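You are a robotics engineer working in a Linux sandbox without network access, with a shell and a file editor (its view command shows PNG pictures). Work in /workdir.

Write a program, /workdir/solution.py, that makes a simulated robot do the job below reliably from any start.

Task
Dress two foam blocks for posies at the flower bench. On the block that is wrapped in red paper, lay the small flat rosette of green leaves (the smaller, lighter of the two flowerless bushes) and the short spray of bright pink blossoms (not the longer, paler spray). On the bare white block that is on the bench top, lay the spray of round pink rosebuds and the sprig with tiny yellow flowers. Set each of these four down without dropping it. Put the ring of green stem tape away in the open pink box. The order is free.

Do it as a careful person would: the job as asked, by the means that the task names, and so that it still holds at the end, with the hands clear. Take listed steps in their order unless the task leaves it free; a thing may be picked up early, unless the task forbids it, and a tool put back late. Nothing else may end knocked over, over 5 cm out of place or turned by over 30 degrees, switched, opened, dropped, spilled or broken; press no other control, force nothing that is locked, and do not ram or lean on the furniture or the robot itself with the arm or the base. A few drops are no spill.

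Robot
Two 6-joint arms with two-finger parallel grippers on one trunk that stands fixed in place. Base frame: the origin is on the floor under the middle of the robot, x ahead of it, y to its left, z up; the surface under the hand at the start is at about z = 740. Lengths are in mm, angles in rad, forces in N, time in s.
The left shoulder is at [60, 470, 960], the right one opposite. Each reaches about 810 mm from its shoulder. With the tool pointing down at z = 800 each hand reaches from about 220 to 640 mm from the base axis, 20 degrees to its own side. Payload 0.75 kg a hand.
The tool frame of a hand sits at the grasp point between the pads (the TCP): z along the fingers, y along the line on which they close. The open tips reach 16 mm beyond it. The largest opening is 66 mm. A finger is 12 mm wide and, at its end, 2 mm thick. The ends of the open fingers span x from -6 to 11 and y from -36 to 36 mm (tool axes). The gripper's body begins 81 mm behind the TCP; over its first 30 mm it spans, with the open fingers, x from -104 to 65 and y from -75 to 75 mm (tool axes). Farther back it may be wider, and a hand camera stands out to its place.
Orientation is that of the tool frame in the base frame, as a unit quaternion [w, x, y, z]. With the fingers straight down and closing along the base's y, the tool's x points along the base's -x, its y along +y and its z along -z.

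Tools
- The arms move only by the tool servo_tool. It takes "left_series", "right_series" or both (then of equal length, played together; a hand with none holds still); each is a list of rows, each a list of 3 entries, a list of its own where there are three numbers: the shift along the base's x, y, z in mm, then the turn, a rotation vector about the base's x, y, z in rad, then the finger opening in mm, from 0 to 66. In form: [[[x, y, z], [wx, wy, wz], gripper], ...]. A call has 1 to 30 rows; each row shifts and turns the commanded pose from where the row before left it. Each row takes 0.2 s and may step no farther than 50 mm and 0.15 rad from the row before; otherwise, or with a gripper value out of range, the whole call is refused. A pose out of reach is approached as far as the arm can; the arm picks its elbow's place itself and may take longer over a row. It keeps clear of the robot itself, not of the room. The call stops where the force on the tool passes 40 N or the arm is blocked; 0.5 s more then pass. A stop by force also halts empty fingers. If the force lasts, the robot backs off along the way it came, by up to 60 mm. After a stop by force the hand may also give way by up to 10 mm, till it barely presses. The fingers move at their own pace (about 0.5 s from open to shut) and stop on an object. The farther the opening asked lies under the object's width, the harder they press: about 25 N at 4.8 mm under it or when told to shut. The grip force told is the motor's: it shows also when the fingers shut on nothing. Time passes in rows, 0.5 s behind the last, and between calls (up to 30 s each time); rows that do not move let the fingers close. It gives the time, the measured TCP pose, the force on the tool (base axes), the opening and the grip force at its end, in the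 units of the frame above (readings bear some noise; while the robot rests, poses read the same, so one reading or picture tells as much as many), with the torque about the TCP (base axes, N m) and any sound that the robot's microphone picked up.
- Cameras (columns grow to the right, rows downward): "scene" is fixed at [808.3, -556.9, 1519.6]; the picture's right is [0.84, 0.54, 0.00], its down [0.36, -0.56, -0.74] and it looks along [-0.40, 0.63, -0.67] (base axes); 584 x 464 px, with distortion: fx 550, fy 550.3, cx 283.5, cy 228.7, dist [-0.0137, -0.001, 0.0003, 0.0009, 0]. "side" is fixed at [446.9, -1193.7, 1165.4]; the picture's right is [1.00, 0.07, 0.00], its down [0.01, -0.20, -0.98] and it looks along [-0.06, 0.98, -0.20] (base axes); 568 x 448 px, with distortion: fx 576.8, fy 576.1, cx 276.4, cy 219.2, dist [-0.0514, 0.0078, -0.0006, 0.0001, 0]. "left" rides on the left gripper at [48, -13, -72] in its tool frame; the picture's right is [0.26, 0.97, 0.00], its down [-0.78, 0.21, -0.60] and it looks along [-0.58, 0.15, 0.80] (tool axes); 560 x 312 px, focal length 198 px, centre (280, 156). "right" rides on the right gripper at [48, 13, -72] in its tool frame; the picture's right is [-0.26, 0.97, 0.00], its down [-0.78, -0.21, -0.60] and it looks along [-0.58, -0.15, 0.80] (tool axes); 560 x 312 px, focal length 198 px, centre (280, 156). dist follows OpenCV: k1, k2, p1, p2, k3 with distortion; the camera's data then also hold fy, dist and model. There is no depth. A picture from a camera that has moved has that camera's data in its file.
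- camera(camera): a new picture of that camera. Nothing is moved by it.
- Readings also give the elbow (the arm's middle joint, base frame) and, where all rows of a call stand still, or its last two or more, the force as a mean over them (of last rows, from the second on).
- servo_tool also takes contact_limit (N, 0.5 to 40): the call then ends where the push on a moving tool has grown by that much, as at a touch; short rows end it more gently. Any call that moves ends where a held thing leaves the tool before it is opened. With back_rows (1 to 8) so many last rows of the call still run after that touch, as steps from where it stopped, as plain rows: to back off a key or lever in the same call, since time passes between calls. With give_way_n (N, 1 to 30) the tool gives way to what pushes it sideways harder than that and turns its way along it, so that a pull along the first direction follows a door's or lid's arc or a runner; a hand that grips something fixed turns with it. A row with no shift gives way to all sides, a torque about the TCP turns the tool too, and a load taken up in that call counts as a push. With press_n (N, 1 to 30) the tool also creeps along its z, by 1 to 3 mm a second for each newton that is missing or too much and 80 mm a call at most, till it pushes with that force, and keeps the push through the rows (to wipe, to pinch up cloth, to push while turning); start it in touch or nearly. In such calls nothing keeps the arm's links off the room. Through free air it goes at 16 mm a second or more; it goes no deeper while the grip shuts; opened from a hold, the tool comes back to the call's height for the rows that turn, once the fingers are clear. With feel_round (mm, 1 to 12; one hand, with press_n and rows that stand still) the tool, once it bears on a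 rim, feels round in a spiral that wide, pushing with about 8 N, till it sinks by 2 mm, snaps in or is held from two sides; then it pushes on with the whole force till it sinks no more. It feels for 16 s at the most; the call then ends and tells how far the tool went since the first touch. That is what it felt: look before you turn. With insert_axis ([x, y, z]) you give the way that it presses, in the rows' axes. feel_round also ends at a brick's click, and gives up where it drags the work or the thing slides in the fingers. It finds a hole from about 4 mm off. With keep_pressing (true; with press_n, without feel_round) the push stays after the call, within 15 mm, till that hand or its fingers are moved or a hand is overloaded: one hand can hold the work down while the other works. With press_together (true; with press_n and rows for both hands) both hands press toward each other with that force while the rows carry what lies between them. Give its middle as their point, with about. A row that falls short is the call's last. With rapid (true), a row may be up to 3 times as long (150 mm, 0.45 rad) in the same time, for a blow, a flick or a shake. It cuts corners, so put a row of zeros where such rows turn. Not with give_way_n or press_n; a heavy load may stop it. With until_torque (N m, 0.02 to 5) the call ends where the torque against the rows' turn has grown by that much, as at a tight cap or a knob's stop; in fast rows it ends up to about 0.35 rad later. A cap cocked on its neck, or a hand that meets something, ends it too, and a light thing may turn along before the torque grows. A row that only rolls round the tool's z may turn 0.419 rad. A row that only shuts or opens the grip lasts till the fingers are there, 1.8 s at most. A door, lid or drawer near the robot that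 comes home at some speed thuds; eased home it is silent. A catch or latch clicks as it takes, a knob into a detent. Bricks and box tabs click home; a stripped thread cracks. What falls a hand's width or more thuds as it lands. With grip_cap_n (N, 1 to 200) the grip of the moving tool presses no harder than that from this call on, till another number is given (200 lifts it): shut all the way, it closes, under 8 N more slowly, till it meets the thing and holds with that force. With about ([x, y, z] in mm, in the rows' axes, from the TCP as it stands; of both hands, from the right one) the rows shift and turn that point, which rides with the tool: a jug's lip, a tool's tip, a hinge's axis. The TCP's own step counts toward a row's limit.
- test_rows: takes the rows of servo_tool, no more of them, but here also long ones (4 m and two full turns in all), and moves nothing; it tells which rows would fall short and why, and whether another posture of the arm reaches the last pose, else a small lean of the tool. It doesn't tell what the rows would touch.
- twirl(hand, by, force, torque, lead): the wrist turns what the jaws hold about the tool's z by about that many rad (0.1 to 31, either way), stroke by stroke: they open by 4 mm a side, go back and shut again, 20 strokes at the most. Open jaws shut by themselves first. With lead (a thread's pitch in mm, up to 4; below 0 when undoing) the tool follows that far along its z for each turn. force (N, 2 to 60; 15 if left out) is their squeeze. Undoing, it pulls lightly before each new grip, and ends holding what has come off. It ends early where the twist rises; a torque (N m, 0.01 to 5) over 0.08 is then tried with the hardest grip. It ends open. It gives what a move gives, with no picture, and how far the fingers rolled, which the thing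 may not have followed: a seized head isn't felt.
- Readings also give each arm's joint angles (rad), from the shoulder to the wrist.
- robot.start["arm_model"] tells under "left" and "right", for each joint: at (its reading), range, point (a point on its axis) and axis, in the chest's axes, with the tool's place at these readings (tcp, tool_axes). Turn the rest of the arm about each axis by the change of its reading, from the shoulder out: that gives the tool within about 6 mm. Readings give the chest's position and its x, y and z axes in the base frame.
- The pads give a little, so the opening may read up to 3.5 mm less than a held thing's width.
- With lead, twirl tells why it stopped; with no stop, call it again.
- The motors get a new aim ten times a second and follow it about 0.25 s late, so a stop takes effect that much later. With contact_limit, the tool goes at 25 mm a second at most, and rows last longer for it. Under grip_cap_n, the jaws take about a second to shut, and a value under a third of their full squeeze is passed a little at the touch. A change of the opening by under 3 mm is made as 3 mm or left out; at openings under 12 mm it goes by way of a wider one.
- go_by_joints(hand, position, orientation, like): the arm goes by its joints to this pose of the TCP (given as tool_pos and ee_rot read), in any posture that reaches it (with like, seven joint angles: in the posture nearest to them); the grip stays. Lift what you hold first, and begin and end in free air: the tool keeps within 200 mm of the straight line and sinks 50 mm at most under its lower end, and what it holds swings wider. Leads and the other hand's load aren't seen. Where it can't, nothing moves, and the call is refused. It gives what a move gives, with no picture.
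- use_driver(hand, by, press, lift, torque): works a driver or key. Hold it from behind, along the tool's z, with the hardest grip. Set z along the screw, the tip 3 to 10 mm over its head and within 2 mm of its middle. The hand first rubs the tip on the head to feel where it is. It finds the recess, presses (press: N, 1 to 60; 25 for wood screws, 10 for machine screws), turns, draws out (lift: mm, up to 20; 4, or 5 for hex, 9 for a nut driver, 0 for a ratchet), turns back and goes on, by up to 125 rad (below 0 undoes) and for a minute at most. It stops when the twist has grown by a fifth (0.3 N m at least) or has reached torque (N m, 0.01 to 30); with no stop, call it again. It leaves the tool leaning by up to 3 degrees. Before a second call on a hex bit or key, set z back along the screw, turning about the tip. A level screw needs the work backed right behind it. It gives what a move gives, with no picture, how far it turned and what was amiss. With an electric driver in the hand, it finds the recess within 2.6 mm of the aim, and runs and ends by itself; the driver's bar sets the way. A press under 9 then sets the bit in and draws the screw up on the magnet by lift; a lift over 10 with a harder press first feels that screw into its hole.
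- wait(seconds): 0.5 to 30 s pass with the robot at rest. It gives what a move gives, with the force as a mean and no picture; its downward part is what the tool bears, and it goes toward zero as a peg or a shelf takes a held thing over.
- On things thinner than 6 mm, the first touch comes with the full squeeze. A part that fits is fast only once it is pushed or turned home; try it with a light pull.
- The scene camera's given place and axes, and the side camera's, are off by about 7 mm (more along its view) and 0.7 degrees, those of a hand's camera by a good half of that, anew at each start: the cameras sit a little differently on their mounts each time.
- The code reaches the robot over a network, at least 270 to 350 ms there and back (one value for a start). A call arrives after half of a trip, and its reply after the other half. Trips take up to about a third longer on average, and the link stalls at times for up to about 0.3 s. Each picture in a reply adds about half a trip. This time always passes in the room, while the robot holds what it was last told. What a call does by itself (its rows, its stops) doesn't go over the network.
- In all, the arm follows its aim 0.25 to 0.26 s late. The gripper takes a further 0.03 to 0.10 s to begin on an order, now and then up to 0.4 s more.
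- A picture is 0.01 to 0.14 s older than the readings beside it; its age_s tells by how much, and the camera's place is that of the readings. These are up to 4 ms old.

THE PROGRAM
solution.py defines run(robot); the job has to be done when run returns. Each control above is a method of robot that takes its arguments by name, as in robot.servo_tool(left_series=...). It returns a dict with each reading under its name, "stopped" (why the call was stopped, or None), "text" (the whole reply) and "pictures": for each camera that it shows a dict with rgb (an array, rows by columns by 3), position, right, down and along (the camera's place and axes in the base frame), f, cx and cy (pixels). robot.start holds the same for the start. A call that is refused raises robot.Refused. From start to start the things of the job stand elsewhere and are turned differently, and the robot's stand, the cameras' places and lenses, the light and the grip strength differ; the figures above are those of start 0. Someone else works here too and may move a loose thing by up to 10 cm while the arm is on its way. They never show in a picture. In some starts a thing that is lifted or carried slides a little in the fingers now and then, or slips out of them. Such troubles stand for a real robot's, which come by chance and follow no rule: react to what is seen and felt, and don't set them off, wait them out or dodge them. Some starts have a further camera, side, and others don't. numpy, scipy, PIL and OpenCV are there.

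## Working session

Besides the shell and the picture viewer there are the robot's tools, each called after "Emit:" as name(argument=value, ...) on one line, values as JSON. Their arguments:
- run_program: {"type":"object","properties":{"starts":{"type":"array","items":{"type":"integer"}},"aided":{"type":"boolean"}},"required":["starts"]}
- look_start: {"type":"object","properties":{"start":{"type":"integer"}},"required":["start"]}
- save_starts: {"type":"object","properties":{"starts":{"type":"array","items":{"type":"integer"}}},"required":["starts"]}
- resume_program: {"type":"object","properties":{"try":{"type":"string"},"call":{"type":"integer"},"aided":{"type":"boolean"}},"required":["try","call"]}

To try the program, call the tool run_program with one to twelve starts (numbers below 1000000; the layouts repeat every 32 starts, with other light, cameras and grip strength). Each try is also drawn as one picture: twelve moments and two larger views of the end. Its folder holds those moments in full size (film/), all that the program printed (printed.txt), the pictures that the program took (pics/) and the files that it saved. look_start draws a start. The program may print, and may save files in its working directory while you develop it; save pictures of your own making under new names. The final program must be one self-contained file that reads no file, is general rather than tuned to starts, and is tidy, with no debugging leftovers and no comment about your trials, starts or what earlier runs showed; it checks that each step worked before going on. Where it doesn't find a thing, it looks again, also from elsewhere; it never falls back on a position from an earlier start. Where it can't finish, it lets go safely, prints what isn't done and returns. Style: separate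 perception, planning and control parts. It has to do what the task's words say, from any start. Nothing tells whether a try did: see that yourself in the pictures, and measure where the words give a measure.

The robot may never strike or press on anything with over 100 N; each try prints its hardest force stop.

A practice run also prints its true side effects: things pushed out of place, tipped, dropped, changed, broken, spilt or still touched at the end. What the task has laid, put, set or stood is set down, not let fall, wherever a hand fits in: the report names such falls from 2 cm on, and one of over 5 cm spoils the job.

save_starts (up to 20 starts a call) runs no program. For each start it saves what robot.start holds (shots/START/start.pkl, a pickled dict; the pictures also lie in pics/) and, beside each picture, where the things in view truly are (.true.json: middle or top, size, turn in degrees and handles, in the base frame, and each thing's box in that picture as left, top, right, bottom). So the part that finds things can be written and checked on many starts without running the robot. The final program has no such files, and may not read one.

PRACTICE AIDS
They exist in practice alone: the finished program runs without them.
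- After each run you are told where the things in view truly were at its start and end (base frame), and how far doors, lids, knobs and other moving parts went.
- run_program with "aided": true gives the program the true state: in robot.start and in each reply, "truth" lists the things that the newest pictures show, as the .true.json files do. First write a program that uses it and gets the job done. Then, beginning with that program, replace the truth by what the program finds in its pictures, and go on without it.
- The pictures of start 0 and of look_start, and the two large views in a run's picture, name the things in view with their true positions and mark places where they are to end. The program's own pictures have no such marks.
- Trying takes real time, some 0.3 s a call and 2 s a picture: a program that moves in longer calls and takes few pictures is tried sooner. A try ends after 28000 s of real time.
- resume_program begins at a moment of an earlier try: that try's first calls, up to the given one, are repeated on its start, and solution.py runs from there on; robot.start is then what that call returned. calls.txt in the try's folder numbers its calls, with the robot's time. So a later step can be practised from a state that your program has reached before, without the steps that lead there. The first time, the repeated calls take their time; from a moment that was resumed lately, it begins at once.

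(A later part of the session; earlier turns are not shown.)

```bash
cd /workdir; cat parts/p2_camera.py
```

```text
# ======================================================================================
# Perception: hand-camera views and their calibration against the bench top
# ======================================================================================

class View:
    """A hand-camera picture; `pose` is the camera's frame (right, down, along)."""

    def __init__(self, picture, joints, gap):
        self.rgb = np.ascontiguousarray(picture["rgb"])
        self.focal = picture["f"]
        self.centre = np.array([picture["cx"], picture["cy"]]) - 0.5
        self.joints, self.gap = joints, gap
        self.pose = self.tool = self.clear = None
        self.maps = {}

    def project(self, points, pose=None):
        local = (pose or self.pose).local(points)
        return self.centre + self.focal * local[..., :2] / np.maximum(local[..., 2:], 1e-3)

    def rays(self, pixels, pose=None):
        flat = (pixels - self.centre) / self.focal
        return np.concatenate([flat, np.ones_like(flat[..., :1])], -1) @ (pose or self.pose).r.T

    def on_level(self, pixels, z, pose=None):
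        eye, rays = (pose or self.pose).p, self.rays(pixels, pose)
        return eye + rays * (z - eye[2]) / np.minimum(rays[..., 2:], -1e-3)

    def mask_fingers(self):
        """Marks the pixels that the hand's own fingers leave clear."""
        left, right = (self.outline_of(self.tool.place(finger_outline(self.gap, side)))
                       for side in (-1, 1))
        self.clear, self.maps = ~(left | right), {}

    def outline_of(self, corners):
        """The pixels that show a convex body, with a margin."""
        inside = np.zeros(self.rgb.shape[:2], np.uint8)
        if self.pose.local(corners)[:, 2].max() > 0:
            hull = cv2.convexHull(np.clip(self.project(corners), -3000, 3000).astype(np.int32))
            cv2.fillConvexPoly(inside, hull, 1)
        return cv2.dilate(inside, np.ones((7, 7), np.uint8)) > 0

    def covered_by(self, points, radius):
        """The pixels that show what lies within `radius` mm of these points."""
        covered = np.zeros(self.clear.shape, np.uint8)
        for pixel, depth in zip(self.project(points), self.pose.local(points)[:, 2]):
            if depth > 15:
                size = int(radius * self.focal / depth)
                cv2.circle(covered, np.int32(pixel).tolist(), size, 1, -1)
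        return covered > 0

    def without(self, hidden):
        """The same view, with some more pixels taken as hidden."""
        view = copy(self)
        view.clear, view.maps = self.clear & ~hidden, {}
        return view


class Calibration:
    """The joints' zero errors and the camera's mounting error of one arm.

    They are found from marks on the bench top, which must fall on the same spot in all views.
    """

    SPREAD = np.r_[1e-4, 0.015, 0.015, [0.05] * 3, [2.5] * 3, [0.006] * 3, 1.0]
    PATCH, GRAIN = 280.0, 1.0

    def __init__(self, kinematics, start, hand):
        self.kinematics = kinematics
        picture = start["pictures"][hand]
        axes = np.array([picture["right"], picture["down"], picture["along"]]).T
        self.mount = kinematics.home.inverse() @ Pose(picture["position"], nearest_rotation(axes))
        self.errors = np.zeros(len(self.SPREAD))
        self.views, self.marks, self.pairs = [], [], []
        self.doubt = np.inf

    @property
    def joint_errors(self):
        return self.errors[:6]

    def tool(self, joints, errors=None):
        """The true tool frame, in a frame in which the bench top lies at BENCH_Z."""
        errors = self.errors if errors is None else errors
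        return self.kinematics.forward(joints + errors[:6]).shifted(UP * errors[12])

    def joints_for(self, tool):
        q = self.kinematics.inverse(tool.shifted(-UP * self.errors[12]))
        return None if q is None else q - self.joint_errors

    def camera_in_tool(self, errors=None):
        errors = self.errors if errors is None else errors
        return Pose(self.mount.p + errors[6:9], rotation(errors[9:12]) @ self.mount.r)

    def locate(self, view):
        view.tool = self.tool(view.joints)
        view.pose = view.tool @ self.camera_in_tool()
        view.mask_fingers()

    def _find_marks(self, view):
        """Features of the picture as seen from straight above: (pixels, descriptors)."""
        ticks = np.arange(-self.PATCH, self.PATCH, self.GRAIN)
        corner = view.pose.p[:2] + 80 * view.pose.r[:2, 2] - self.PATCH
        x, y = np.meshgrid(ticks + self.PATCH + corner[0], ticks + self.PATCH + corner[1])
        ground = np.stack([x, y, np.full_like(x, BENCH_Z)], -1)
        pixels = view.project(ground).astype(np.float32)
        grey = cv2.cvtColor(view.rgb, cv2.COLOR_RGB2GRAY)
        grey = (255 * (grey / 255.0) ** 0.7).astype(np.uint8)
        flat = cv2.remap(grey, pixels, None, cv2.INTER_CUBIC)
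        usable = cv2.remap(view.clear.astype(np.uint8), pixels, None, cv2.INTER_NEAREST)
        usable[np.linalg.norm(ground - view.pose.p, axis=-1) > 420] = 0
        sift = cv2.SIFT_create(2500, contrastThreshold=0.012)
        found = sift.detect(flat, cv2.erode(usable, np.ones((11, 11), np.uint8)))
        found = list({mark.pt: mark for mark in found}.values())
        if len(found) < 20:
            return np.zeros((0, 2)), np.zeros((0, 128), np.float32)
        for mark in found:
            mark.angle = 0
        found, descriptors = sift.compute(flat, found)
        spots = np.array([mark.pt for mark in found]) * self.GRAIN + corner
        return view.project(np.c_[spots, np.full(len(spots), BENCH_Z)]), descriptors

    def _match(self, i, j, reach):
        """Marks common to two views that lie within `reach` mm and agree with a plane."""
        (pixels_i, looks_i), (pixels_j, looks_j) = self.marks[i], self.marks[j]
        if min(len(pixels_i), len(pixels_j)) < 20:
            return None
        spots_i = self.views[i].on_level(pixels_i, BENCH_Z)[:, :2]
        spots_j = self.views[j].on_level(pixels_j, BENCH_Z)[:, :2]
        unlike = (looks_i ** 2).sum(1)[:, None] + (looks_j ** 2).sum(1) - 2 * looks_i @ looks_j.T
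        unlike[cdist(spots_i, spots_j) > reach] = 600.0 ** 2
        best = unlike.argmin(1)
        first, second = np.partition(unlike, 1, axis=1)[:, :2].T
        mutual = unlike.argmin(0)[best] == np.arange(len(best))
        good = np.flatnonzero((first < 0.6 * second) & (first < 260.0 ** 2) & mutual)
        if len(good) < 12:
            return None
        _, planar = cv2.findHomography(spots_i[good], spots_j[best[good]], cv2.RANSAC, 1.5)
        if planar is None or planar.sum() < 12:
            return None
        good = good[planar[:, 0] > 0]
        good = good[np.linspace(0, len(good) - 1, min(len(good), 40)).astype(int)]
        return i, j, pixels_i[good], pixels_j[best[good]]

    def _misfit(self, errors):
        mount = self.camera_in_tool(errors)
        poses = [self.tool(view.joints, errors) @ mount for view in self.views]
        parts = [errors / self.SPREAD * 0.7]
        for i, j, pixels_i, pixels_j in self.pairs:
            spots = self.views[i].on_level(pixels_i, BENCH_Z, poses[i])
            parts.append((self.views[j].project(spots, poses[j]) - pixels_j).ravel())
        return np.concatenate(parts)

    def _solve(self):
        count = len(self.SPREAD)

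        def loss_of(scale):
            def misfit(errors):
                values = self._misfit(errors)
                pixels = values[count:]
                values[count:] = np.sign(pixels) * scale * np.sqrt(np.log1p((pixels / scale) ** 2))
                return values
            return misfit

        for scale in (8.0, 0.8) if self.doubt > 1 else (0.8,):
            self.errors = least_squares(loss_of(scale), self.errors, x_scale=self.SPREAD,
                                        max_nfev=30).x
        self.doubt = np.median(np.abs(self._misfit(self.errors)[count:]))

    def start_from(self, views):
        """Calibrates anew from a set of overlapping views; tells whether they agree."""
        self.views, self.doubt = list(views), np.inf
        for reach in (90.0, 8.0):
            for view in self.views:
                self.locate(view)
            self.marks = [self._find_marks(view) for view in self.views]
            pairs = [self._match(i, j, reach) for i in range(len(views)) for j in range(i)]
            self.pairs = [pair for pair in pairs if pair]
            if len(self.pairs) < 4:
                return False
            self._solve()
        for view in self.views:
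            self.locate(view)
        return self.doubt < 0.6
```

```bash
cd /workdir; cat parts/p3_colours.py
```

```text
# ======================================================================================
# Perception: colours, and fitting a known shape to what the views show
# ======================================================================================

COLOURS = {     # ranges of hue (degrees), saturation and brightness
    "leaf": ((58, 102), (0.47, 2), (0.14, 2)),
    "foliage": ((60, 108), (0.36, 2), (0.14, 2)),
    "sage": ((78, 128), (0.15, 0.46), (0.33, 0.8)),
    "tape": ((86, 122), (0.16, 0.46), (0.2, 0.8)),
    "card": ((22, 70), (0.08, 0.4), (0.3, 2)),
    "lime": ((55, 78), (0.58, 2), (0.48, 2)),
    "yellow": ((39, 56), (0.72, 2), (0.36, 2)),
    "pink": ((-42, -9), (0.22, 0.6), (0.46, 2)),
    "rose": ((-26, -8), (0.5, 2), (0.4, 2)),
    "blush": ((-8, 22), (0.17, 0.42), (0.48, 2)),
    "red": ((-17, 16), (0.24, 2), (0.16, 2)),
    "cream": ((22, 62), (0.12, 0.4), (0.42, 2)),
    "white": ((-999, 999), (-1, 0.16), (0.51, 2)),
    "pale": ((-999, 999), (-1, 0.15), (0.25, 2)),
}
SOFTNESS = (8.0, 0.12, 0.1)
CHANCE = 0.25       # the agreement that speaks neither for nor against a pose
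DOUBT = 0.5         # counts against what is seen in few views, as so many more views of chance


def colour_match(view, colour):
    """From 0 to 1 for each pixel: whether it has this colour."""
    if "hsv" not in view.maps:
        hsv = cv2.cvtColor(cv2.GaussianBlur(view.rgb.astype(np.float32) / 255, (0, 0), 0.6),
                           cv2.COLOR_RGB2HSV)
        hsv[..., 0] = (hsv[..., 0] + 90) % 360 - 90
        view.maps["hsv"] = hsv
    match = 1.0
    for values, (low, high), soft in zip(cv2.split(view.maps["hsv"]), COLOURS[colour], SOFTNESS):
        match = match * np.clip(np.minimum(values - low, high - values) / soft + 0.5, 0, 1)
    return match


def colour_map(view, colour, blur):
    """Evidence of a colour ("-red": of any other) per pixel; zero where nothing is seen."""
    if (colour, blur) not in view.maps:
        match = colour_match(view, colour.lstrip("-"))
        evidence = -match if colour.startswith("-") else match - CHANCE
        view.maps[colour, blur] = cv2.GaussianBlur(evidence * view.clear, (0, 0), blur)
    return view.maps[colour, blur]


def sample(image, pixels):
    return cv2.remap(image, pixels.astype(np.float32), None, cv2.INTER_LINEAR)


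def agreement(shape, view, places, turns, blur):
    """How well the shape matches a view at each of many poses."""
    turns = (view.pose.r.T @ turns).astype(np.float32)
    places = view.pose.local(places).astype(np.float32)
    total = 0.0
    for colour, points, weight in shape.marks:
        local = points @ turns.transpose(0, 2, 1) + places[:, None]
        pixels = local[..., :2] * (view.focal / np.maximum(local[..., 2:], 1.0)) + view.centre
        total = total + weight * sample(colour_map(view, colour, blur), pixels).sum(1)
    return total


def apparent_size(shape, view, places, turns):
    """How large a plant looks at each of many poses; without it, fits shrink into dense foliage."""
    middles = places + turns @ shape.middle
    sights = np.einsum("ki,kij->kj", unit(middles - view.pose.p), turns)
    breadth = np.linalg.norm(sights @ shape.faces, axis=1)
    heights = np.maximum(view.pose.p[2] - np.r_[BENCH_Z + 45, middles[:, 2]], 40)
    return np.sqrt(breadth) * heights[0] / heights[1:]


def seen_share(shape, views, pose):
    """The share of the shape that lies in the clear part of a view, summed over the views."""
    return sum(weight * sample(np.float32(view.clear), view.project(pose.place(points))[None]).sum()
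               for colour, points, weight in shape.marks if not colour.startswith("-")
               for view in views)


def likeness(shape, views, pose):
    """From 0 to 1: how much of the visible part of the shape has the right colours."""
    total = sum(agreement(shape, view, pose.p[None], pose.r[None], 0.7)[0] for view in views)
    return total / max(seen_share(shape, views, pose), 0.15) + CHANCE


def sweep(shape, views, area, level, attitudes, turn_step=15, count=6, cell=5.0):
    """The most likely poses of a shape that lies at `level` within area = (corner, corner)."""
    rim = int(shape.radius / cell) + 2
    xs, ys = (np.arange(low - rim * cell, high + rim * cell, cell) for low, high in zip(*area))
    ground = np.stack(np.meshgrid(xs, ys, [0.0], indexing="ij"), -1)[:, :, 0]
    layers = {}

    def layer(colour, storey):
        if (colour, storey) not in layers:
            evidence, seen = 0.0, DOUBT
            for view in views:
                pixels = view.project(ground + UP * (level + 7 * storey))
                evidence = evidence + sample(colour_map(view, colour, 1.6), pixels)
                seen = seen + sample(np.float32(view.clear), pixels)
            layers[colour, storey] = evidence / seen
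        return layers[colour, storey]

    width, depth = len(xs) - 2 * rim, len(ys) - 2 * rim
    found = []
    for attitude in attitudes:
        lift = shape.points[:, 2].min() - (shape.points @ attitude[2]).min()
        for yaw in np.radians(np.arange(0, 360 / shape.symmetry, turn_step)):
            turn = yawed(yaw) @ attitude
            score = np.zeros((width, depth), np.float32)
            for colour, points, weight in shape.marks:
                cells = np.rint((points @ turn.T + UP * lift) / [cell, cell, 7]).astype(int)
                part = np.zeros_like(score)
                for i, j, storey in (cells + [rim, rim, 0]).tolist():
                    part += layer(colour, storey)[i:i + width, j:j + depth]
                score += weight * part
            i, j = np.unravel_index(score.argmax(), score.shape)
            found.append((score[i, j], Pose([xs[rim + i], ys[rim + j], level + lift], turn)))
    best = []
    for _, pose in sorted(found, key=lambda entry: -entry[0]):
        if len(best) < count and all(shape.distance(pose, other) > 15 for other in best):
            best.append(pose)
    return best


def refine(shape, views, pose, spread, stiffness=0.004):
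    """The best pose near a given one, and its score.

    `spread` tells how far it may be off: x, y, z in mm, then turns about them in degrees.
    """
    pivot = pose.place(shape.middle)
    scale = np.r_[spread[:3], np.radians(spread[3:])]
    random = np.random.default_rng(0)
    mean, root = np.zeros(6), np.eye(6)

    def poses_at(steps):
        turns = Rotation.from_rotvec(steps[:, 3:] * scale[3:]).as_matrix()
        return pivot + steps[:, :3] * scale[:3] + turns @ (pose.p - pivot), turns @ pose.r

    def scores_at(steps, blur):
        poses = poses_at(steps)
        total = sum(agreement(shape, view, *poses, blur)
                    * (1 if shape.spread is FLAT else apparent_size(shape, view, *poses))
                    for view in views)
        return total - stiffness * (steps ** 2).sum(1)

    for blur in [1.6] * 5 + [0.7] * 9:
        steps = mean + random.standard_normal((160, 6)) @ root.T
        elite = steps[np.argsort(-scores_at(steps, blur))[:24]] - mean
        root = np.linalg.cholesky(0.7 * elite.T @ elite / len(elite) + 0.3 * root @ root.T)
        mean = mean + elite.mean(0)
    places, turns = poses_at(mean[None])
    return Pose(places[0], turns[0]), scores_at(mean[None], 0.7)[0]


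Sighting = namedtuple("Sighting", "pose merit likeness seen")
FLAT, LYING, TUMBLED = (4, 4, 0.5, 0.1, 0.1, 7), (4, 4, 2, 5, 5, 7), (6, 6, 8, 14, 14, 10)
SLID = (6, 6, 0.1, 0.1, 0.1, 2)
PLAUSIBLE = 0.5


def sighting(shape, views, pose, spread):
    pose, score = refine(shape, views, pose, spread)
    seen = seen_share(shape, views, pose)
    return Sighting(pose, score / (seen + DOUBT), likeness(shape, views, pose), seen)


def best_of(fits):
    return max(fits, key=lambda fit: fit.merit)


def around(point, reach):
    return point[:2] - reach, point[:2] + reach


def other_sides(shape):
    """The attitudes in which a thing might lie after a tumble: those with its weight low."""
    steps = np.arange(100) + 0.5
    ups = [heading(2.4 * k) * np.sqrt(1 - z * z) + UP * z for k, z in zip(steps, 1 - steps / 50)]
    ups.sort(key=lambda up: ((shape.middle - shape.points) @ up).max())
    return [rotation(unit(np.cross(up, UP)) * np.arccos(up[2])) for up in ups[:45]]


def find(shape, views, area, guess=None):
    """The best fit of a thing that lies as guessed, or else in its usual way within the area."""
    raised = shape.spread is LYING and guess is not None and guess.p[2] > BENCH_Z + 15
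    best = best_of(sighting(shape, views, pose, shape.spread)
                   for level in ((BENCH_Z, BLOCK_TOP) if raised else (BENCH_Z,))
                   for pose in sweep(shape, views, area, level, [np.eye(3)], count=4))
    if guess is not None:
        expected = sighting(shape, views, guess, shape.spread)
        if expected.merit > best.merit - 0.03:
            best = expected
    if shape.spread is LYING:
        leaning = sighting(shape, views, sighting(shape, views, best.pose, TUMBLED).pose, LYING)
        if leaning.merit > best.merit + 0.02:
            best = leaning
    return best


def find_tumbled(shape, views, area):
    """Fits of a thing that may lie on any side, and on other things."""
    fits = [sighting(shape, views, pose, TUMBLED) for lift in (0, 22, 44)
            for pose in sweep(shape, views, area, BENCH_Z + lift, other_sides(shape), 20)]
    fits.sort(key=lambda fit: -fit.merit)
    return [sighting(shape, views, fit.pose, LYING) for fit in fits[:4]]


def has_moved(shape, views, pose):
    """Whether the views show that a thing is no longer at a pose."""
    if seen_share(shape, views, pose) < 0.15:
        return False
    before, fit = likeness(shape, views, pose), sighting(shape, views, pose, SLID)
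    if shape.distance(pose, fit.pose) < 9:
        return fit.likeness < PLAUSIBLE
    return before < PLAUSIBLE + 0.1 or fit.likeness > before + 0.12
```

```bash
cd /workdir; cat parts/p4b_shapes.py; head -c 1500 parts/p4a_points.py; cat parts/p5_plan.py
```

```text
# Where the fingers close, the direction in which they close and how far (degrees) that may be
# off, how wide they open, how far the tips pass the spot, and what speaks against the hold.
Hold = namedtuple("Hold", "spot across leeway opening depth drawback")


class Shape:
    """A rigid thing, as points in its own frame; z is up when it lies in its usual way.

    A fit with a likeness above `certain` needs no second look.
    """

    def __init__(self, name, groups, weights, certain, holds=(), symmetry=1, size=None):
        self.name, self.certain, self.holds = name, certain, holds
        self.symmetry, self.size = symmetry, size
        self.points = np.vstack([p for colour, p in groups.items() if not colour.startswith("-")])
        self.marks = [(colour, np.float32(groups[colour]), weight / len(groups[colour]))
                      for colour, weight in weights.items()]
        self.spread = LYING if symmetry == 1 and not size else FLAT
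        self.middle = self.points.mean(0)
        extents, axes = np.linalg.eigh(np.cov(self.points.T) + 1e-6 * np.eye(3))
        self.faces = axes * np.sqrt(extents[0] / extents)
        self.radius = max(np.linalg.norm(p, axis=1).max() for p in groups.values())

    def distance(self, pose, other):
        """How far the shape's points move, on average, from one pose to another."""
        twins = [Pose(other.p, other.r @ yawed(2 * np.pi * k / self.symmetry))
                 for k in range(self.symmetry)]
        return min(np.linalg.norm(pose.place(self.points) - twin.place(self.points), axis=1).mean()
                   for twin in twins)


def parsed(table):
    return {colour: np.array([point.split(",") for point in text.split()], float)
            for colour, text in table.items()}


def circle(radius, z, count=36):
    return np.array([heading(a) * radius + UP * z for a in np.arange(count) * 2 * np.pi / count])


def rectangle(half_x, half_y, z, count=8):
    corners = np.array([[half_x, half_y, z], [-half_x, half_y, z],
                        [-half_x, -half_y, z], [half_x, -half_y, z]], float)
    return np.vstack([np.linspace(a, b, count, endpoint=False)
                      for a, b in zip(corners, np.roll(corners, -1, 0))])


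def way(degrees):
    return heading(np.radians(degrees))


ROSETTE = Shape("leaf rosette", parsed(ROSETTE_POINTS), {"foliage": 1.0}, 0.93, [
    Hold((15, 47, 27), way(0), 15, 66, 15, 0.0),
    Hold((0, -8, 42), way(20), 15, 36, 14, 1.0)])
ROSEBUDS = Shape("rosebud spray", parsed(ROSEBUDS_POINTS),
                 {"leaf": 0.4, "lime": 0.15, "rose": 0.3, "blush": 0.15}, 0.74, [
    Hold((-48, -51, 20), way(160), 15, 66, 16, 0.0),
    Hold((4, 24, 12), way(139), 15, 50, 10, 0.5)])
MIMOSA = Shape("yellow sprig", parsed(MIMOSA_POINTS),
               {"lime": 0.5, "yellow": 0.45, "blush": 0.05}, 0.76, [
    Hold((10, 55, 33), way(12), 20, 42, 13, 0.0)])
BLOSSOMS = Shape("blossom spray", parsed(BLOSSOMS_POINTS),
                 {"pink": 0.45, "leaf": 0.28, "sage": 0.17, "cream": 0.1}, 0.73, [
    Hold((-47, 8, 50), way(84), 12, 42, 13, 0.0)])
PLANTS = (BLOSSOMS, ROSETTE, MIMOSA, ROSEBUDS)
RING = Shape("tape ring", {
    "tape": circle(43.5, 12), "card": circle(38.5, 12), "plain": circle(43.5, 0, 18),
    "-tape": np.vstack([circle(28, 12, 18), circle(56, 12, 18)]),
}, {"tape": 0.7, "card": 0.3, "-tape": 0.4}, 0.55, [
    Hold(way(angle) * 41.5 + UP * 7, way(angle), 5, 28, 4, 0.0)
    for angle in range(0, 360, 24)], symmetry=36)
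RED_BLOCK = Shape("red block", {
    "red": np.vstack([rectangle(60, 61, 41), rectangle(35, 35, 41, 3),
                      rectangle(60, 61, 6, 6)]) + [0, 8, 0],
    "white": np.linspace([-55, -69, 40], [55, -69, 40], 10),
    "-red": np.vstack([np.linspace([-55, -61, 41], [55, -61, 41], 10), rectangle(96, 104, 20, 5)]),
}, {"red": 0.8, "white": 0.2, "-red": 0.6}, 0.7, size=(128, 143, 41))
WHITE_BLOCK = Shape("white block", {
    "white": np.vstack([rectangle(56, 62, 46), rectangle(35, 35, 46, 3), rectangle(56, 62, 8, 6)]),
    "-white": np.vstack([rectangle(64, 70, 46, 5), rectangle(64, 70, 0, 5)]),
}, {"white": 1.0, "-white": 0.4}, 0.7, symmetry=2, size=(119, 131, 46))
BOX = Shape("pink box", {
    "pale": np.vstack([rectangle(59, 59, 97), rectangle(35, 35, 97, 3)]),
    "pink": rectangle(65, 65, 97), "-pale": rectangle(70, 70, 97),
}, {"pale": 0.8, "pink": 0.2, "-pale": 0.5}, 0.65, symmetry=4, size=(131, 131, 97))


def singled_out(shape, view, poses):
    """A view in which the other things count neither for nor against this one."""
    plants = [poses[plant].place(plant.points) for plant in PLANTS
              if plant in poses and plant is not shape]
    hidden = np.zeros_like(view.clear)
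    if plants and shape.size:
        shows_it = colour_match(view, shape.marks[0][0]) > 0.5
        hidden = view.covered_by(np.vstack(plants), 13) & ~shows_it
    elif plants:
        hidden = view.covered_by(np.vstack(plants), 6)
    if shape in PLANTS and BOX in poses:
        corners = np.vstack([rectangle(80, 80, z, 1) for z in (0, 105)])
        hidden |= view.outline_of(poses[BOX].place(corners))
    return view.without(hidden)


# ======================================================================================
# The things: what they look like and where they can be held
# ======================================================================================

# Points (x,y,z in mm) spread over each plant as it lies on a flat top, by colour.
ROSETTE_POINTS = {
    "foliage": """
        -47,8,36 -46,2,35 -45,-24,26 -43,-34,7 -43,-20,24 -43,8,36 -43,13,35 -43,15,4 -42,23,5
        -41,2,33 -41,9,5 -40,-25,23 -39,-18,21 -39,-3,33 -39,18,4 -37,12,33 -36,1,37 -35,-6,32
        -35,7,40 -34,-24,19 -33,-18,21 -31,-3,30 -31,5,37 -29,-9,29 -27,2,31 -26,-23,29 -24,-1,32
        -24,24,38 -23,-27,35 -23,-11,27 -23,-5,27 -21,-30,39 -21,-17,28 -21,16,36 -20,-25,28
        -19,-7,24 -19,0,27 -18,24,36 -17,-30,38 -17,13,32 -16,-27,33 -16,-22,26 -16,-14,26
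        -16,19,32 -14,-2,23 -13,8,29 -12,-24,27 -11,-17,23 -10,-7,38 -10,22,32 -9,0,28 -9,15,28
        -8,-15,21 -7,-11,36 -7,10,25 -7,54,26 -5,-39,8 -5,32,33 -5,59,27 -4,3,36 -4,48,25 -4,64,27
        -3,-5,34 -3,26,30 -3,42,23 -2,-27,23 -2,39,37 0,-23,18 0,-13,31 0,17,36 0,22,42 0,54,27
        1,-45,6 1,-33,17 1,4,41 1,27,46 1,49,28 1,60,27 2,-7,38 3,-40,9 3,-19,35 3,14,31 4,-1,38
        4,44,24 4,53,25 5,-48,6 5,-11,38 5,25,43 6,-17,38 6,-6,44 6,8,25 6,20,37 6,39,24 6,49,25
        8,-14,41 9,-43,6 9,-12,46 9,46,27 9,56,27 11,-8,50 11,13,29 12,-1,21 12,8,27 12,18,34
        12,34,22 13,41,24 13,60,27 14,47,26 14,54,28 15,-43,8 15,31,21 17,7,34 17,37,24 # ======================================================================================
# Planning: free space, viewpoints, grasps and the layout on a block
# ======================================================================================

class Heights:
    """How high the robot's stand and the given things reach over each spot of the bench."""

    CELL, CORNER = 3.0, np.array([-100.0, -800.0])

    def __init__(self, poses):
        self.map = np.full((400, 560), BENCH_Z, np.float32)
        self.map[:self._cells([STAND_FRONT, 0.0])[0]] = STAND_TOP
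        for shape, pose in poses.items():
            layer = np.zeros_like(self.map)
            if shape.size:
                x, y, z = shape.size
                corners = self._cells(pose.place(rectangle(x / 2 + 4, y / 2 + 4, z, 1)))
                cv2.fillConvexPoly(layer, corners[:, ::-1].copy(), float(pose.p[2] + z))
                if shape is BOX:
                    corners = self._cells(pose.place(rectangle(x / 2 - 4, y / 2 - 4, z, 1)))
                    cv2.fillConvexPoly(layer, corners[:, ::-1].copy(), BOX_FLOOR)
            else:
                points = pose.place(shape.points)
                np.maximum.at(layer, tuple(self._cells(points).T), points[:, 2] + 2)
                layer = cv2.dilate(layer, cv2.getStructuringElement(cv2.MORPH_ELLIPSE, (5, 5)))
            self.map = np.maximum(self.map, layer)

    def _cells(self, points):
        cells = np.rint((np.asarray(points)[..., :2] - self.CORNER) / self.CELL)
        return np.clip(cells, 0, np.array(self.map.shape) - 1).astype(np.int32)

    def at(self, points):
        cells = self._cells(points)
        return self.map[cells[..., 0], cells[..., 1]]

    def clearance(self, points):
        return (points[..., 2] - self.at(points)).min(-1)


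def finger_size(back):
    """Half a finger's width, and its thickness, so far behind its tip."""
    return 5.5 + 0.27 * back, np.minimum(2 + 0.4 * back, 24)


def finger_points(opening):
    return np.array([[a * finger_size(back)[0], b * (opening / 2 + c * finger_size(back)[1]),
                      TIP - back] for back in (0, 8, 16, 26, 38, 52, 66)
                     for a in (-1, 0, 1) for b in (-1, 1) for c in (0, 1)])


def tool_orientations():
    """Downward orientations of the tool, and how far (degrees) each leans."""
    leans = [(x, y) for x in range(-42, 43, 6) for y in range(-42, 43, 6) if np.hypot(x, y) < 44]
    axes = [tool_axes(yaw, np.radians(np.hypot(x, y)), np.arctan2(y, x))
            for x, y in leans for yaw in np.radians(np.arange(0, 360, 8))]
    axes = np.array(axes)
    return axes, np.degrees(np.arccos(np.clip(-axes[:, 2, 2], -1, 1)))


ORIENTATIONS, LEANS = tool_orientations()
Grasp = namedtuple("Grasp", "cost hold tool")


def strain(arm, *tools):
    """The cost of working near the arm's limits; infinite where it can't get there."""
    slack = min(arm.slack(tool) for tool in tools)
    return np.inf if slack < 0.04 else 2 * max(0.0, 1 - slack / 0.25) ** 2


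def backed(tool, distance):
    return tool.shifted(-distance * tool.r[:, 2])


def viewpoint(arm, point, yaw, distance, taken):
    """A pose of the tool, about `yaw` and not yet taken, from which the camera shows a point."""
    camera, bearing = arm.calibration.camera_in_tool(), arm.kinematics.bearing(point)
    for off in np.radians([0, -25, 25, -50, 50, -90, 90, -130, 130, 180]):
        for lean in np.radians(np.arange(0, 60, 5)):
            axes = tool_axes(yaw + off, lean, bearing)
            ray = axes @ camera.r @ unit([0, -0.36, 1])
            tool = Pose(point - ray * distance - axes @ camera.p, axes)
            tool.p[2] = max(tool.p[2], LOOK_HEIGHT)
            if arm.slack(tool) > 0.1 and tool.p[0] > STAND_FRONT + 40:
                if not any(tool.is_near(other, 80, 0.6) for other in taken):
                    return tool
                break
    return None


def improvised_holds(shape, pose):
    """Holds on the upper clumps of a plant, for when it lies so that the usual ones are bad."""
    points, holds = pose.place(shape.points), []
    for point in points[np.argsort(-points[:, 2])]:
        clump = points[np.linalg.norm(points - point, axis=1) < 15]
        spot = pose.local(clump.mean(0))
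        if len(clump) < 5 or any(np.linalg.norm(spot - hold.spot) < 16 for hold in holds):
            continue
        spreads, axes = np.linalg.eigh(np.cov(clump[:, :2].T))
        lever = np.linalg.norm((pose.r @ (spot - shape.middle))[:2])
        holds.append(Hold(spot, np.r_[axes[:, 0], 0] @ pose.r, 15 + 40 * spreads[0] / spreads[1],
                          44, 13, 2 + lever / 40 + 6 / len(clump)))
    return holds[:14]


def rate_hold(hold, points, pose, heights):
    """Costs and tool poses of all the ways in which the hand can take one hold."""
    across = pose.r @ hold.across
    off = np.degrees(np.arccos(np.clip(np.abs(ORIENTATIONS[:, :, 1] @ across), 0, 1)))
    chosen = off <= hold.leeway
    axes, off, leans = ORIENTATIONS[chosen], off[chosen], LEANS[chosen]
    places = pose.place(hold.spot) + axes[:, :, 2] * (hold.depth - TIP)
    fingers = places[:, None] + finger_points(hold.opening) @ axes.transpose(0, 2, 1)
    short = np.maximum(3 - heights.clearance(fingers), 0)
    places = places - axes[:, :, 2] * (short / -axes[:, 2, 2])[:, None]
    body = heights.clearance(places[:, None] + BODY_POINTS @ axes.transpose(0, 2, 1))
    x, y, z = np.moveaxis((points - places[:, None]) @ axes, -1, 0)
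    half_width, thickness = finger_size(TIP - z)
    beside = np.minimum(TIP - z, half_width - np.abs(x))
    outward = np.abs(y) - hold.opening / 2
    struck = np.clip(np.minimum(beside, np.minimum(outward, thickness - outward)) + 4, 0, 6).sum(1)
    snagged = ((beside > 0) & (outward < 0) & (TIP - z > hold.depth + 18)).sum(1)
    slant = np.degrees(np.arcsin(axes[:, 2, 1]))
    costs = (hold.drawback + (off / hold.leeway) ** 2 + (slant / 12) ** 2 + (leans / 30) ** 2
             + struck / 8 + snagged / 6 + (short / 6) ** 2)
    costs[(body < 12) | (short > hold.depth + 2)] = np.inf
    return costs, places, axes


def plan_grasps(arm, shape, pose, heights, holds, count=24):
    """Clearly different ways to take a thing, the best first."""
    options = []
    for hold in holds:
        costs, places, axes = rate_hold(hold, pose.place(shape.points), pose, heights)
        for k in np.argsort(costs)[:600]:
            tool = Pose(places[k], axes[k])
            cost = costs[k] + strain(arm, tool)
            if cost < np.inf:
                options.append(Grasp(cost, hold, tool))
    best = []
    for grasp in sorted(options, key=lambda option: option.cost):
        if len(best) == count:
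            break
        if (all(other.hold is not grasp.hold or not other.tool.is_near(grasp.tool, np.inf, 0.245)
                for other in best)
                and strain(arm, backed(grasp.tool, HOVER), grasp.tool.shifted(UP * 90)) < np.inf):
            best.append(grasp)
    return best


Placing = namedtuple("Placing", "cost tool")


def grid(steps, pitch):
    ticks = np.arange(-steps, steps + 1) * pitch
    return np.stack(np.meshgrid(ticks, ticks, [0.0], indexing="ij"), -1).reshape(-1, 3)


def placing_cost(arm, tool, hover):
    """The strain of setting a thing down at a pose, coming from `hover` above it."""
    if strain(arm, tool) == np.inf:
        return np.inf
    return strain(arm, tool, backed(tool, 50), tool.shifted(UP * hover))


class BoxLayout:
    """The ring goes into the box with its held side raised, so that the fingers clear the wall."""

    TILT, OFFSET, HOVER, SINK = np.radians(14), 7.0, 122.0, 0.0

    def __init__(self, box_pose, heights):
        self.frame = Pose([*box_pose.p[:2], BOX_FLOOR], yawed(box_pose.yaw))
        self.heights = heights

    def best(self, arm, held, opening, limit=np.inf):
        """The best pose of the tool to set down the ring that it has at `held` in its frame."""
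        best = Placing(limit, None)
        grip = held.inverse().p
        turn = rotation([0, -self.TILT, 0]) @ yawed(-np.arctan2(grip[1], grip[0]))
        points = RING.points @ turn.T
        ring = Pose([-self.OFFSET, 0, 0] - points.mean(0) * [1, 1, 0] - UP * points[:, 2].min(), turn)
        hand = np.vstack([finger_points(opening), BODY_POINTS])
        for angle in np.radians(np.arange(0, 360, 45)):
            tool = self.frame @ Pose(np.zeros(3), yawed(angle)) @ ring @ held.inverse()
            short = max(0.0, -self.heights.clearance(tool.place(hand)))
            tool = tool.shifted(UP * short)
            cost = (short / 6) ** 2 + placing_cost(arm, tool, self.HOVER)
            if cost < best.cost:
                best = Placing(cost, tool)
        return best


class BlockLayout:
    """The poses in which a plant can be laid on a block, with their costs."""

    TURNS, MARGIN, HOVER, SINK = np.radians(np.arange(0, 360, 12)), 17.0, 70.0, 4.0

    def __init__(self, shape, attitude, base, base_pose, heights, follower=None):
        self.shape, self.heights = shape, heights
        self.spots = grid(9, 5.0)
        self.turns = [yawed(turn) @ attitude for turn in self.TURNS]
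        self.lift = shape.points[:, 2].min() - (shape.points @ attitude[2]).min()
        self.frame = Pose([*base_pose.p[:2], BENCH_Z + base.size[2]], yawed(base_pose.yaw))
        costs = np.array([self._risk(shape, turn, base) for turn in self.turns])
        if follower:
            costs += self._crowding(follower, base)
        for k, turn in enumerate(self.turns):
            points = self.frame.place(self._points(shape, turn) + self.spots[:, None])
            costs[k] += self._pile_cost(-heights.clearance(points))
        self.costs = costs

    @staticmethod
    def _pile_cost(rise):
        return (np.maximum(rise, 0) / 11) ** 2

    @staticmethod
    def _points(shape, turn):
        points = shape.points @ turn.T
        return points + UP * (shape.points[:, 2].min() - points[:, 2].min())

    def _risk(self, shape, turn, block):
        """Grows as a plant comes near the block's edge, or near tipping over it."""
        half = np.array(block.size[:2]) / 2
        points = self._points(shape, turn)
        middle, feet = points.mean(0), points[points[:, 2] < 24]
        ways = np.array([heading(angle) for angle in self.TURNS[::2]])
        levers = (feet - middle) @ ways.T - 1.2 * feet[:, 2:]
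        borne = (np.abs(feet[:, :2] + self.spots[:, None, :2]) < half - self.MARGIN).all(-1)
        steadiness = np.where(borne[..., None], levers, -60).max(1).min(1)
        inset = (half - np.abs(self.spots[:, :2] + middle[:2])).min(1)
        off_centre = np.linalg.norm(self.spots, axis=1)
        return np.exp(-steadiness / 9) + np.exp((28 - inset) / 8) + (off_centre / 42) ** 4

    def _crowding(self, follower, block):
        """The least cost of the plant that comes next, for each pose of this one."""
        hold = follower.holds[0]
        hand = Pose(hold.spot + UP * (TIP - hold.depth),
                    tool_axes(np.arctan2(hold.across[0], -hold.across[1])))
        outline = np.vstack([follower.points, hand.place(finger_points(hold.opening))])
        origin = np.array([500.0, 0.0, BENCH_Z])
        first = Heights({self.shape: Pose(origin + UP * self.lift, self.turns[0])})
        shifts = grid(44, Heights.CELL)[:, None] + origin
        piles = np.array([self._pile_cost(-first.clearance(outline @ yawed(turn).T + shifts))
                          for turn in self.TURNS])
        risks = [self._risk(follower, yawed(turn), block) for turn in self.TURNS]
        costs = np.full((len(self.TURNS), len(self.spots)), np.inf)
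        for k, turn in enumerate(self.TURNS):
            apart = (self.spots - self.spots[:, None]) @ yawed(turn) / Heights.CELL
            cells = (np.rint(apart[..., :2]).astype(int) + 44) @ [89, 1]
            for other, risk in enumerate(risks):
                costs[k] = np.minimum(costs[k], (piles[other - k][cells] + risk).min(1))
        return costs

    def best(self, arm, held, opening, limit=np.inf):
        """The best pose of the tool to set down a thing that it has at `held` in its frame."""
        best = Placing(limit, None)
        hand = np.vstack([finger_points(opening), BODY_POINTS + [0, 0, 6]])
        for index in np.argsort(self.costs, None)[:2500]:
            k, spot = np.unravel_index(index, self.costs.shape)
            if self.costs[k, spot] >= best.cost:
                break
            pose = self.frame @ Pose(self.spots[spot] + UP * self.lift, self.turns[k])
            tool = pose @ held.inverse()
            rise = max(0.0, -self.heights.clearance(pose.place(self.shape.points)))
            more = max(0.0, -self.heights.clearance(tool.place(hand)) - rise)
            tool = tool.shifted(UP * (rise + more))
            cost = self.costs[k, spot] + (more / 6) ** 2
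            if cost < best.cost:
                cost += placing_cost(arm, tool, self.HOVER)
            if cost < best.cost:
                best = Placing(cost, tool)
        return best


def is_borne(shape, pose, heights):
    """Whether a pose is neither in the air nor in the bench."""
    points = pose.place(shape.points)
    return bool(shape.size) or (points[:, 2].min() > BENCH_Z - 20 and heights.clearance(points) < 45)


def lies_on(shape, pose, base, base_pose):
    """Whether a thing lies well on a block, or in the box."""
    half = np.array(base.size[:2]) / 2
    centres = base_pose.local(pose.place([shape.middle, UP * shape.middle[2]]))
    inset = (half - np.abs(centres[:, :2])).min()
    if base is BOX:
        return inset > 25 and centres[0, 2] < 45
    lowest = base_pose.local(pose.place(shape.points))[:, 2].min() - base.size[2]
    return inset > 12 and -30 < lowest < 30


def resting_attitude(pose):
    """A thing is laid in its usual way, unless it lies on another side."""
    return np.eye(3) if pose.r[2, 2] > 0.7 else pose.r


def choose_grasp(arm, grasps, pose, layout):
    """The grasp that is best for both taking the thing and setting it down."""
    best, least = None, np.inf
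    for grasp in grasps:
        held = grasp.tool.inverse() @ pose
        placing = layout.best(arm, held, grasp.hold.opening, least - grasp.cost)
        if placing.tool is not None:
            best, least = grasp, grasp.cost + placing.cost
    return best
```

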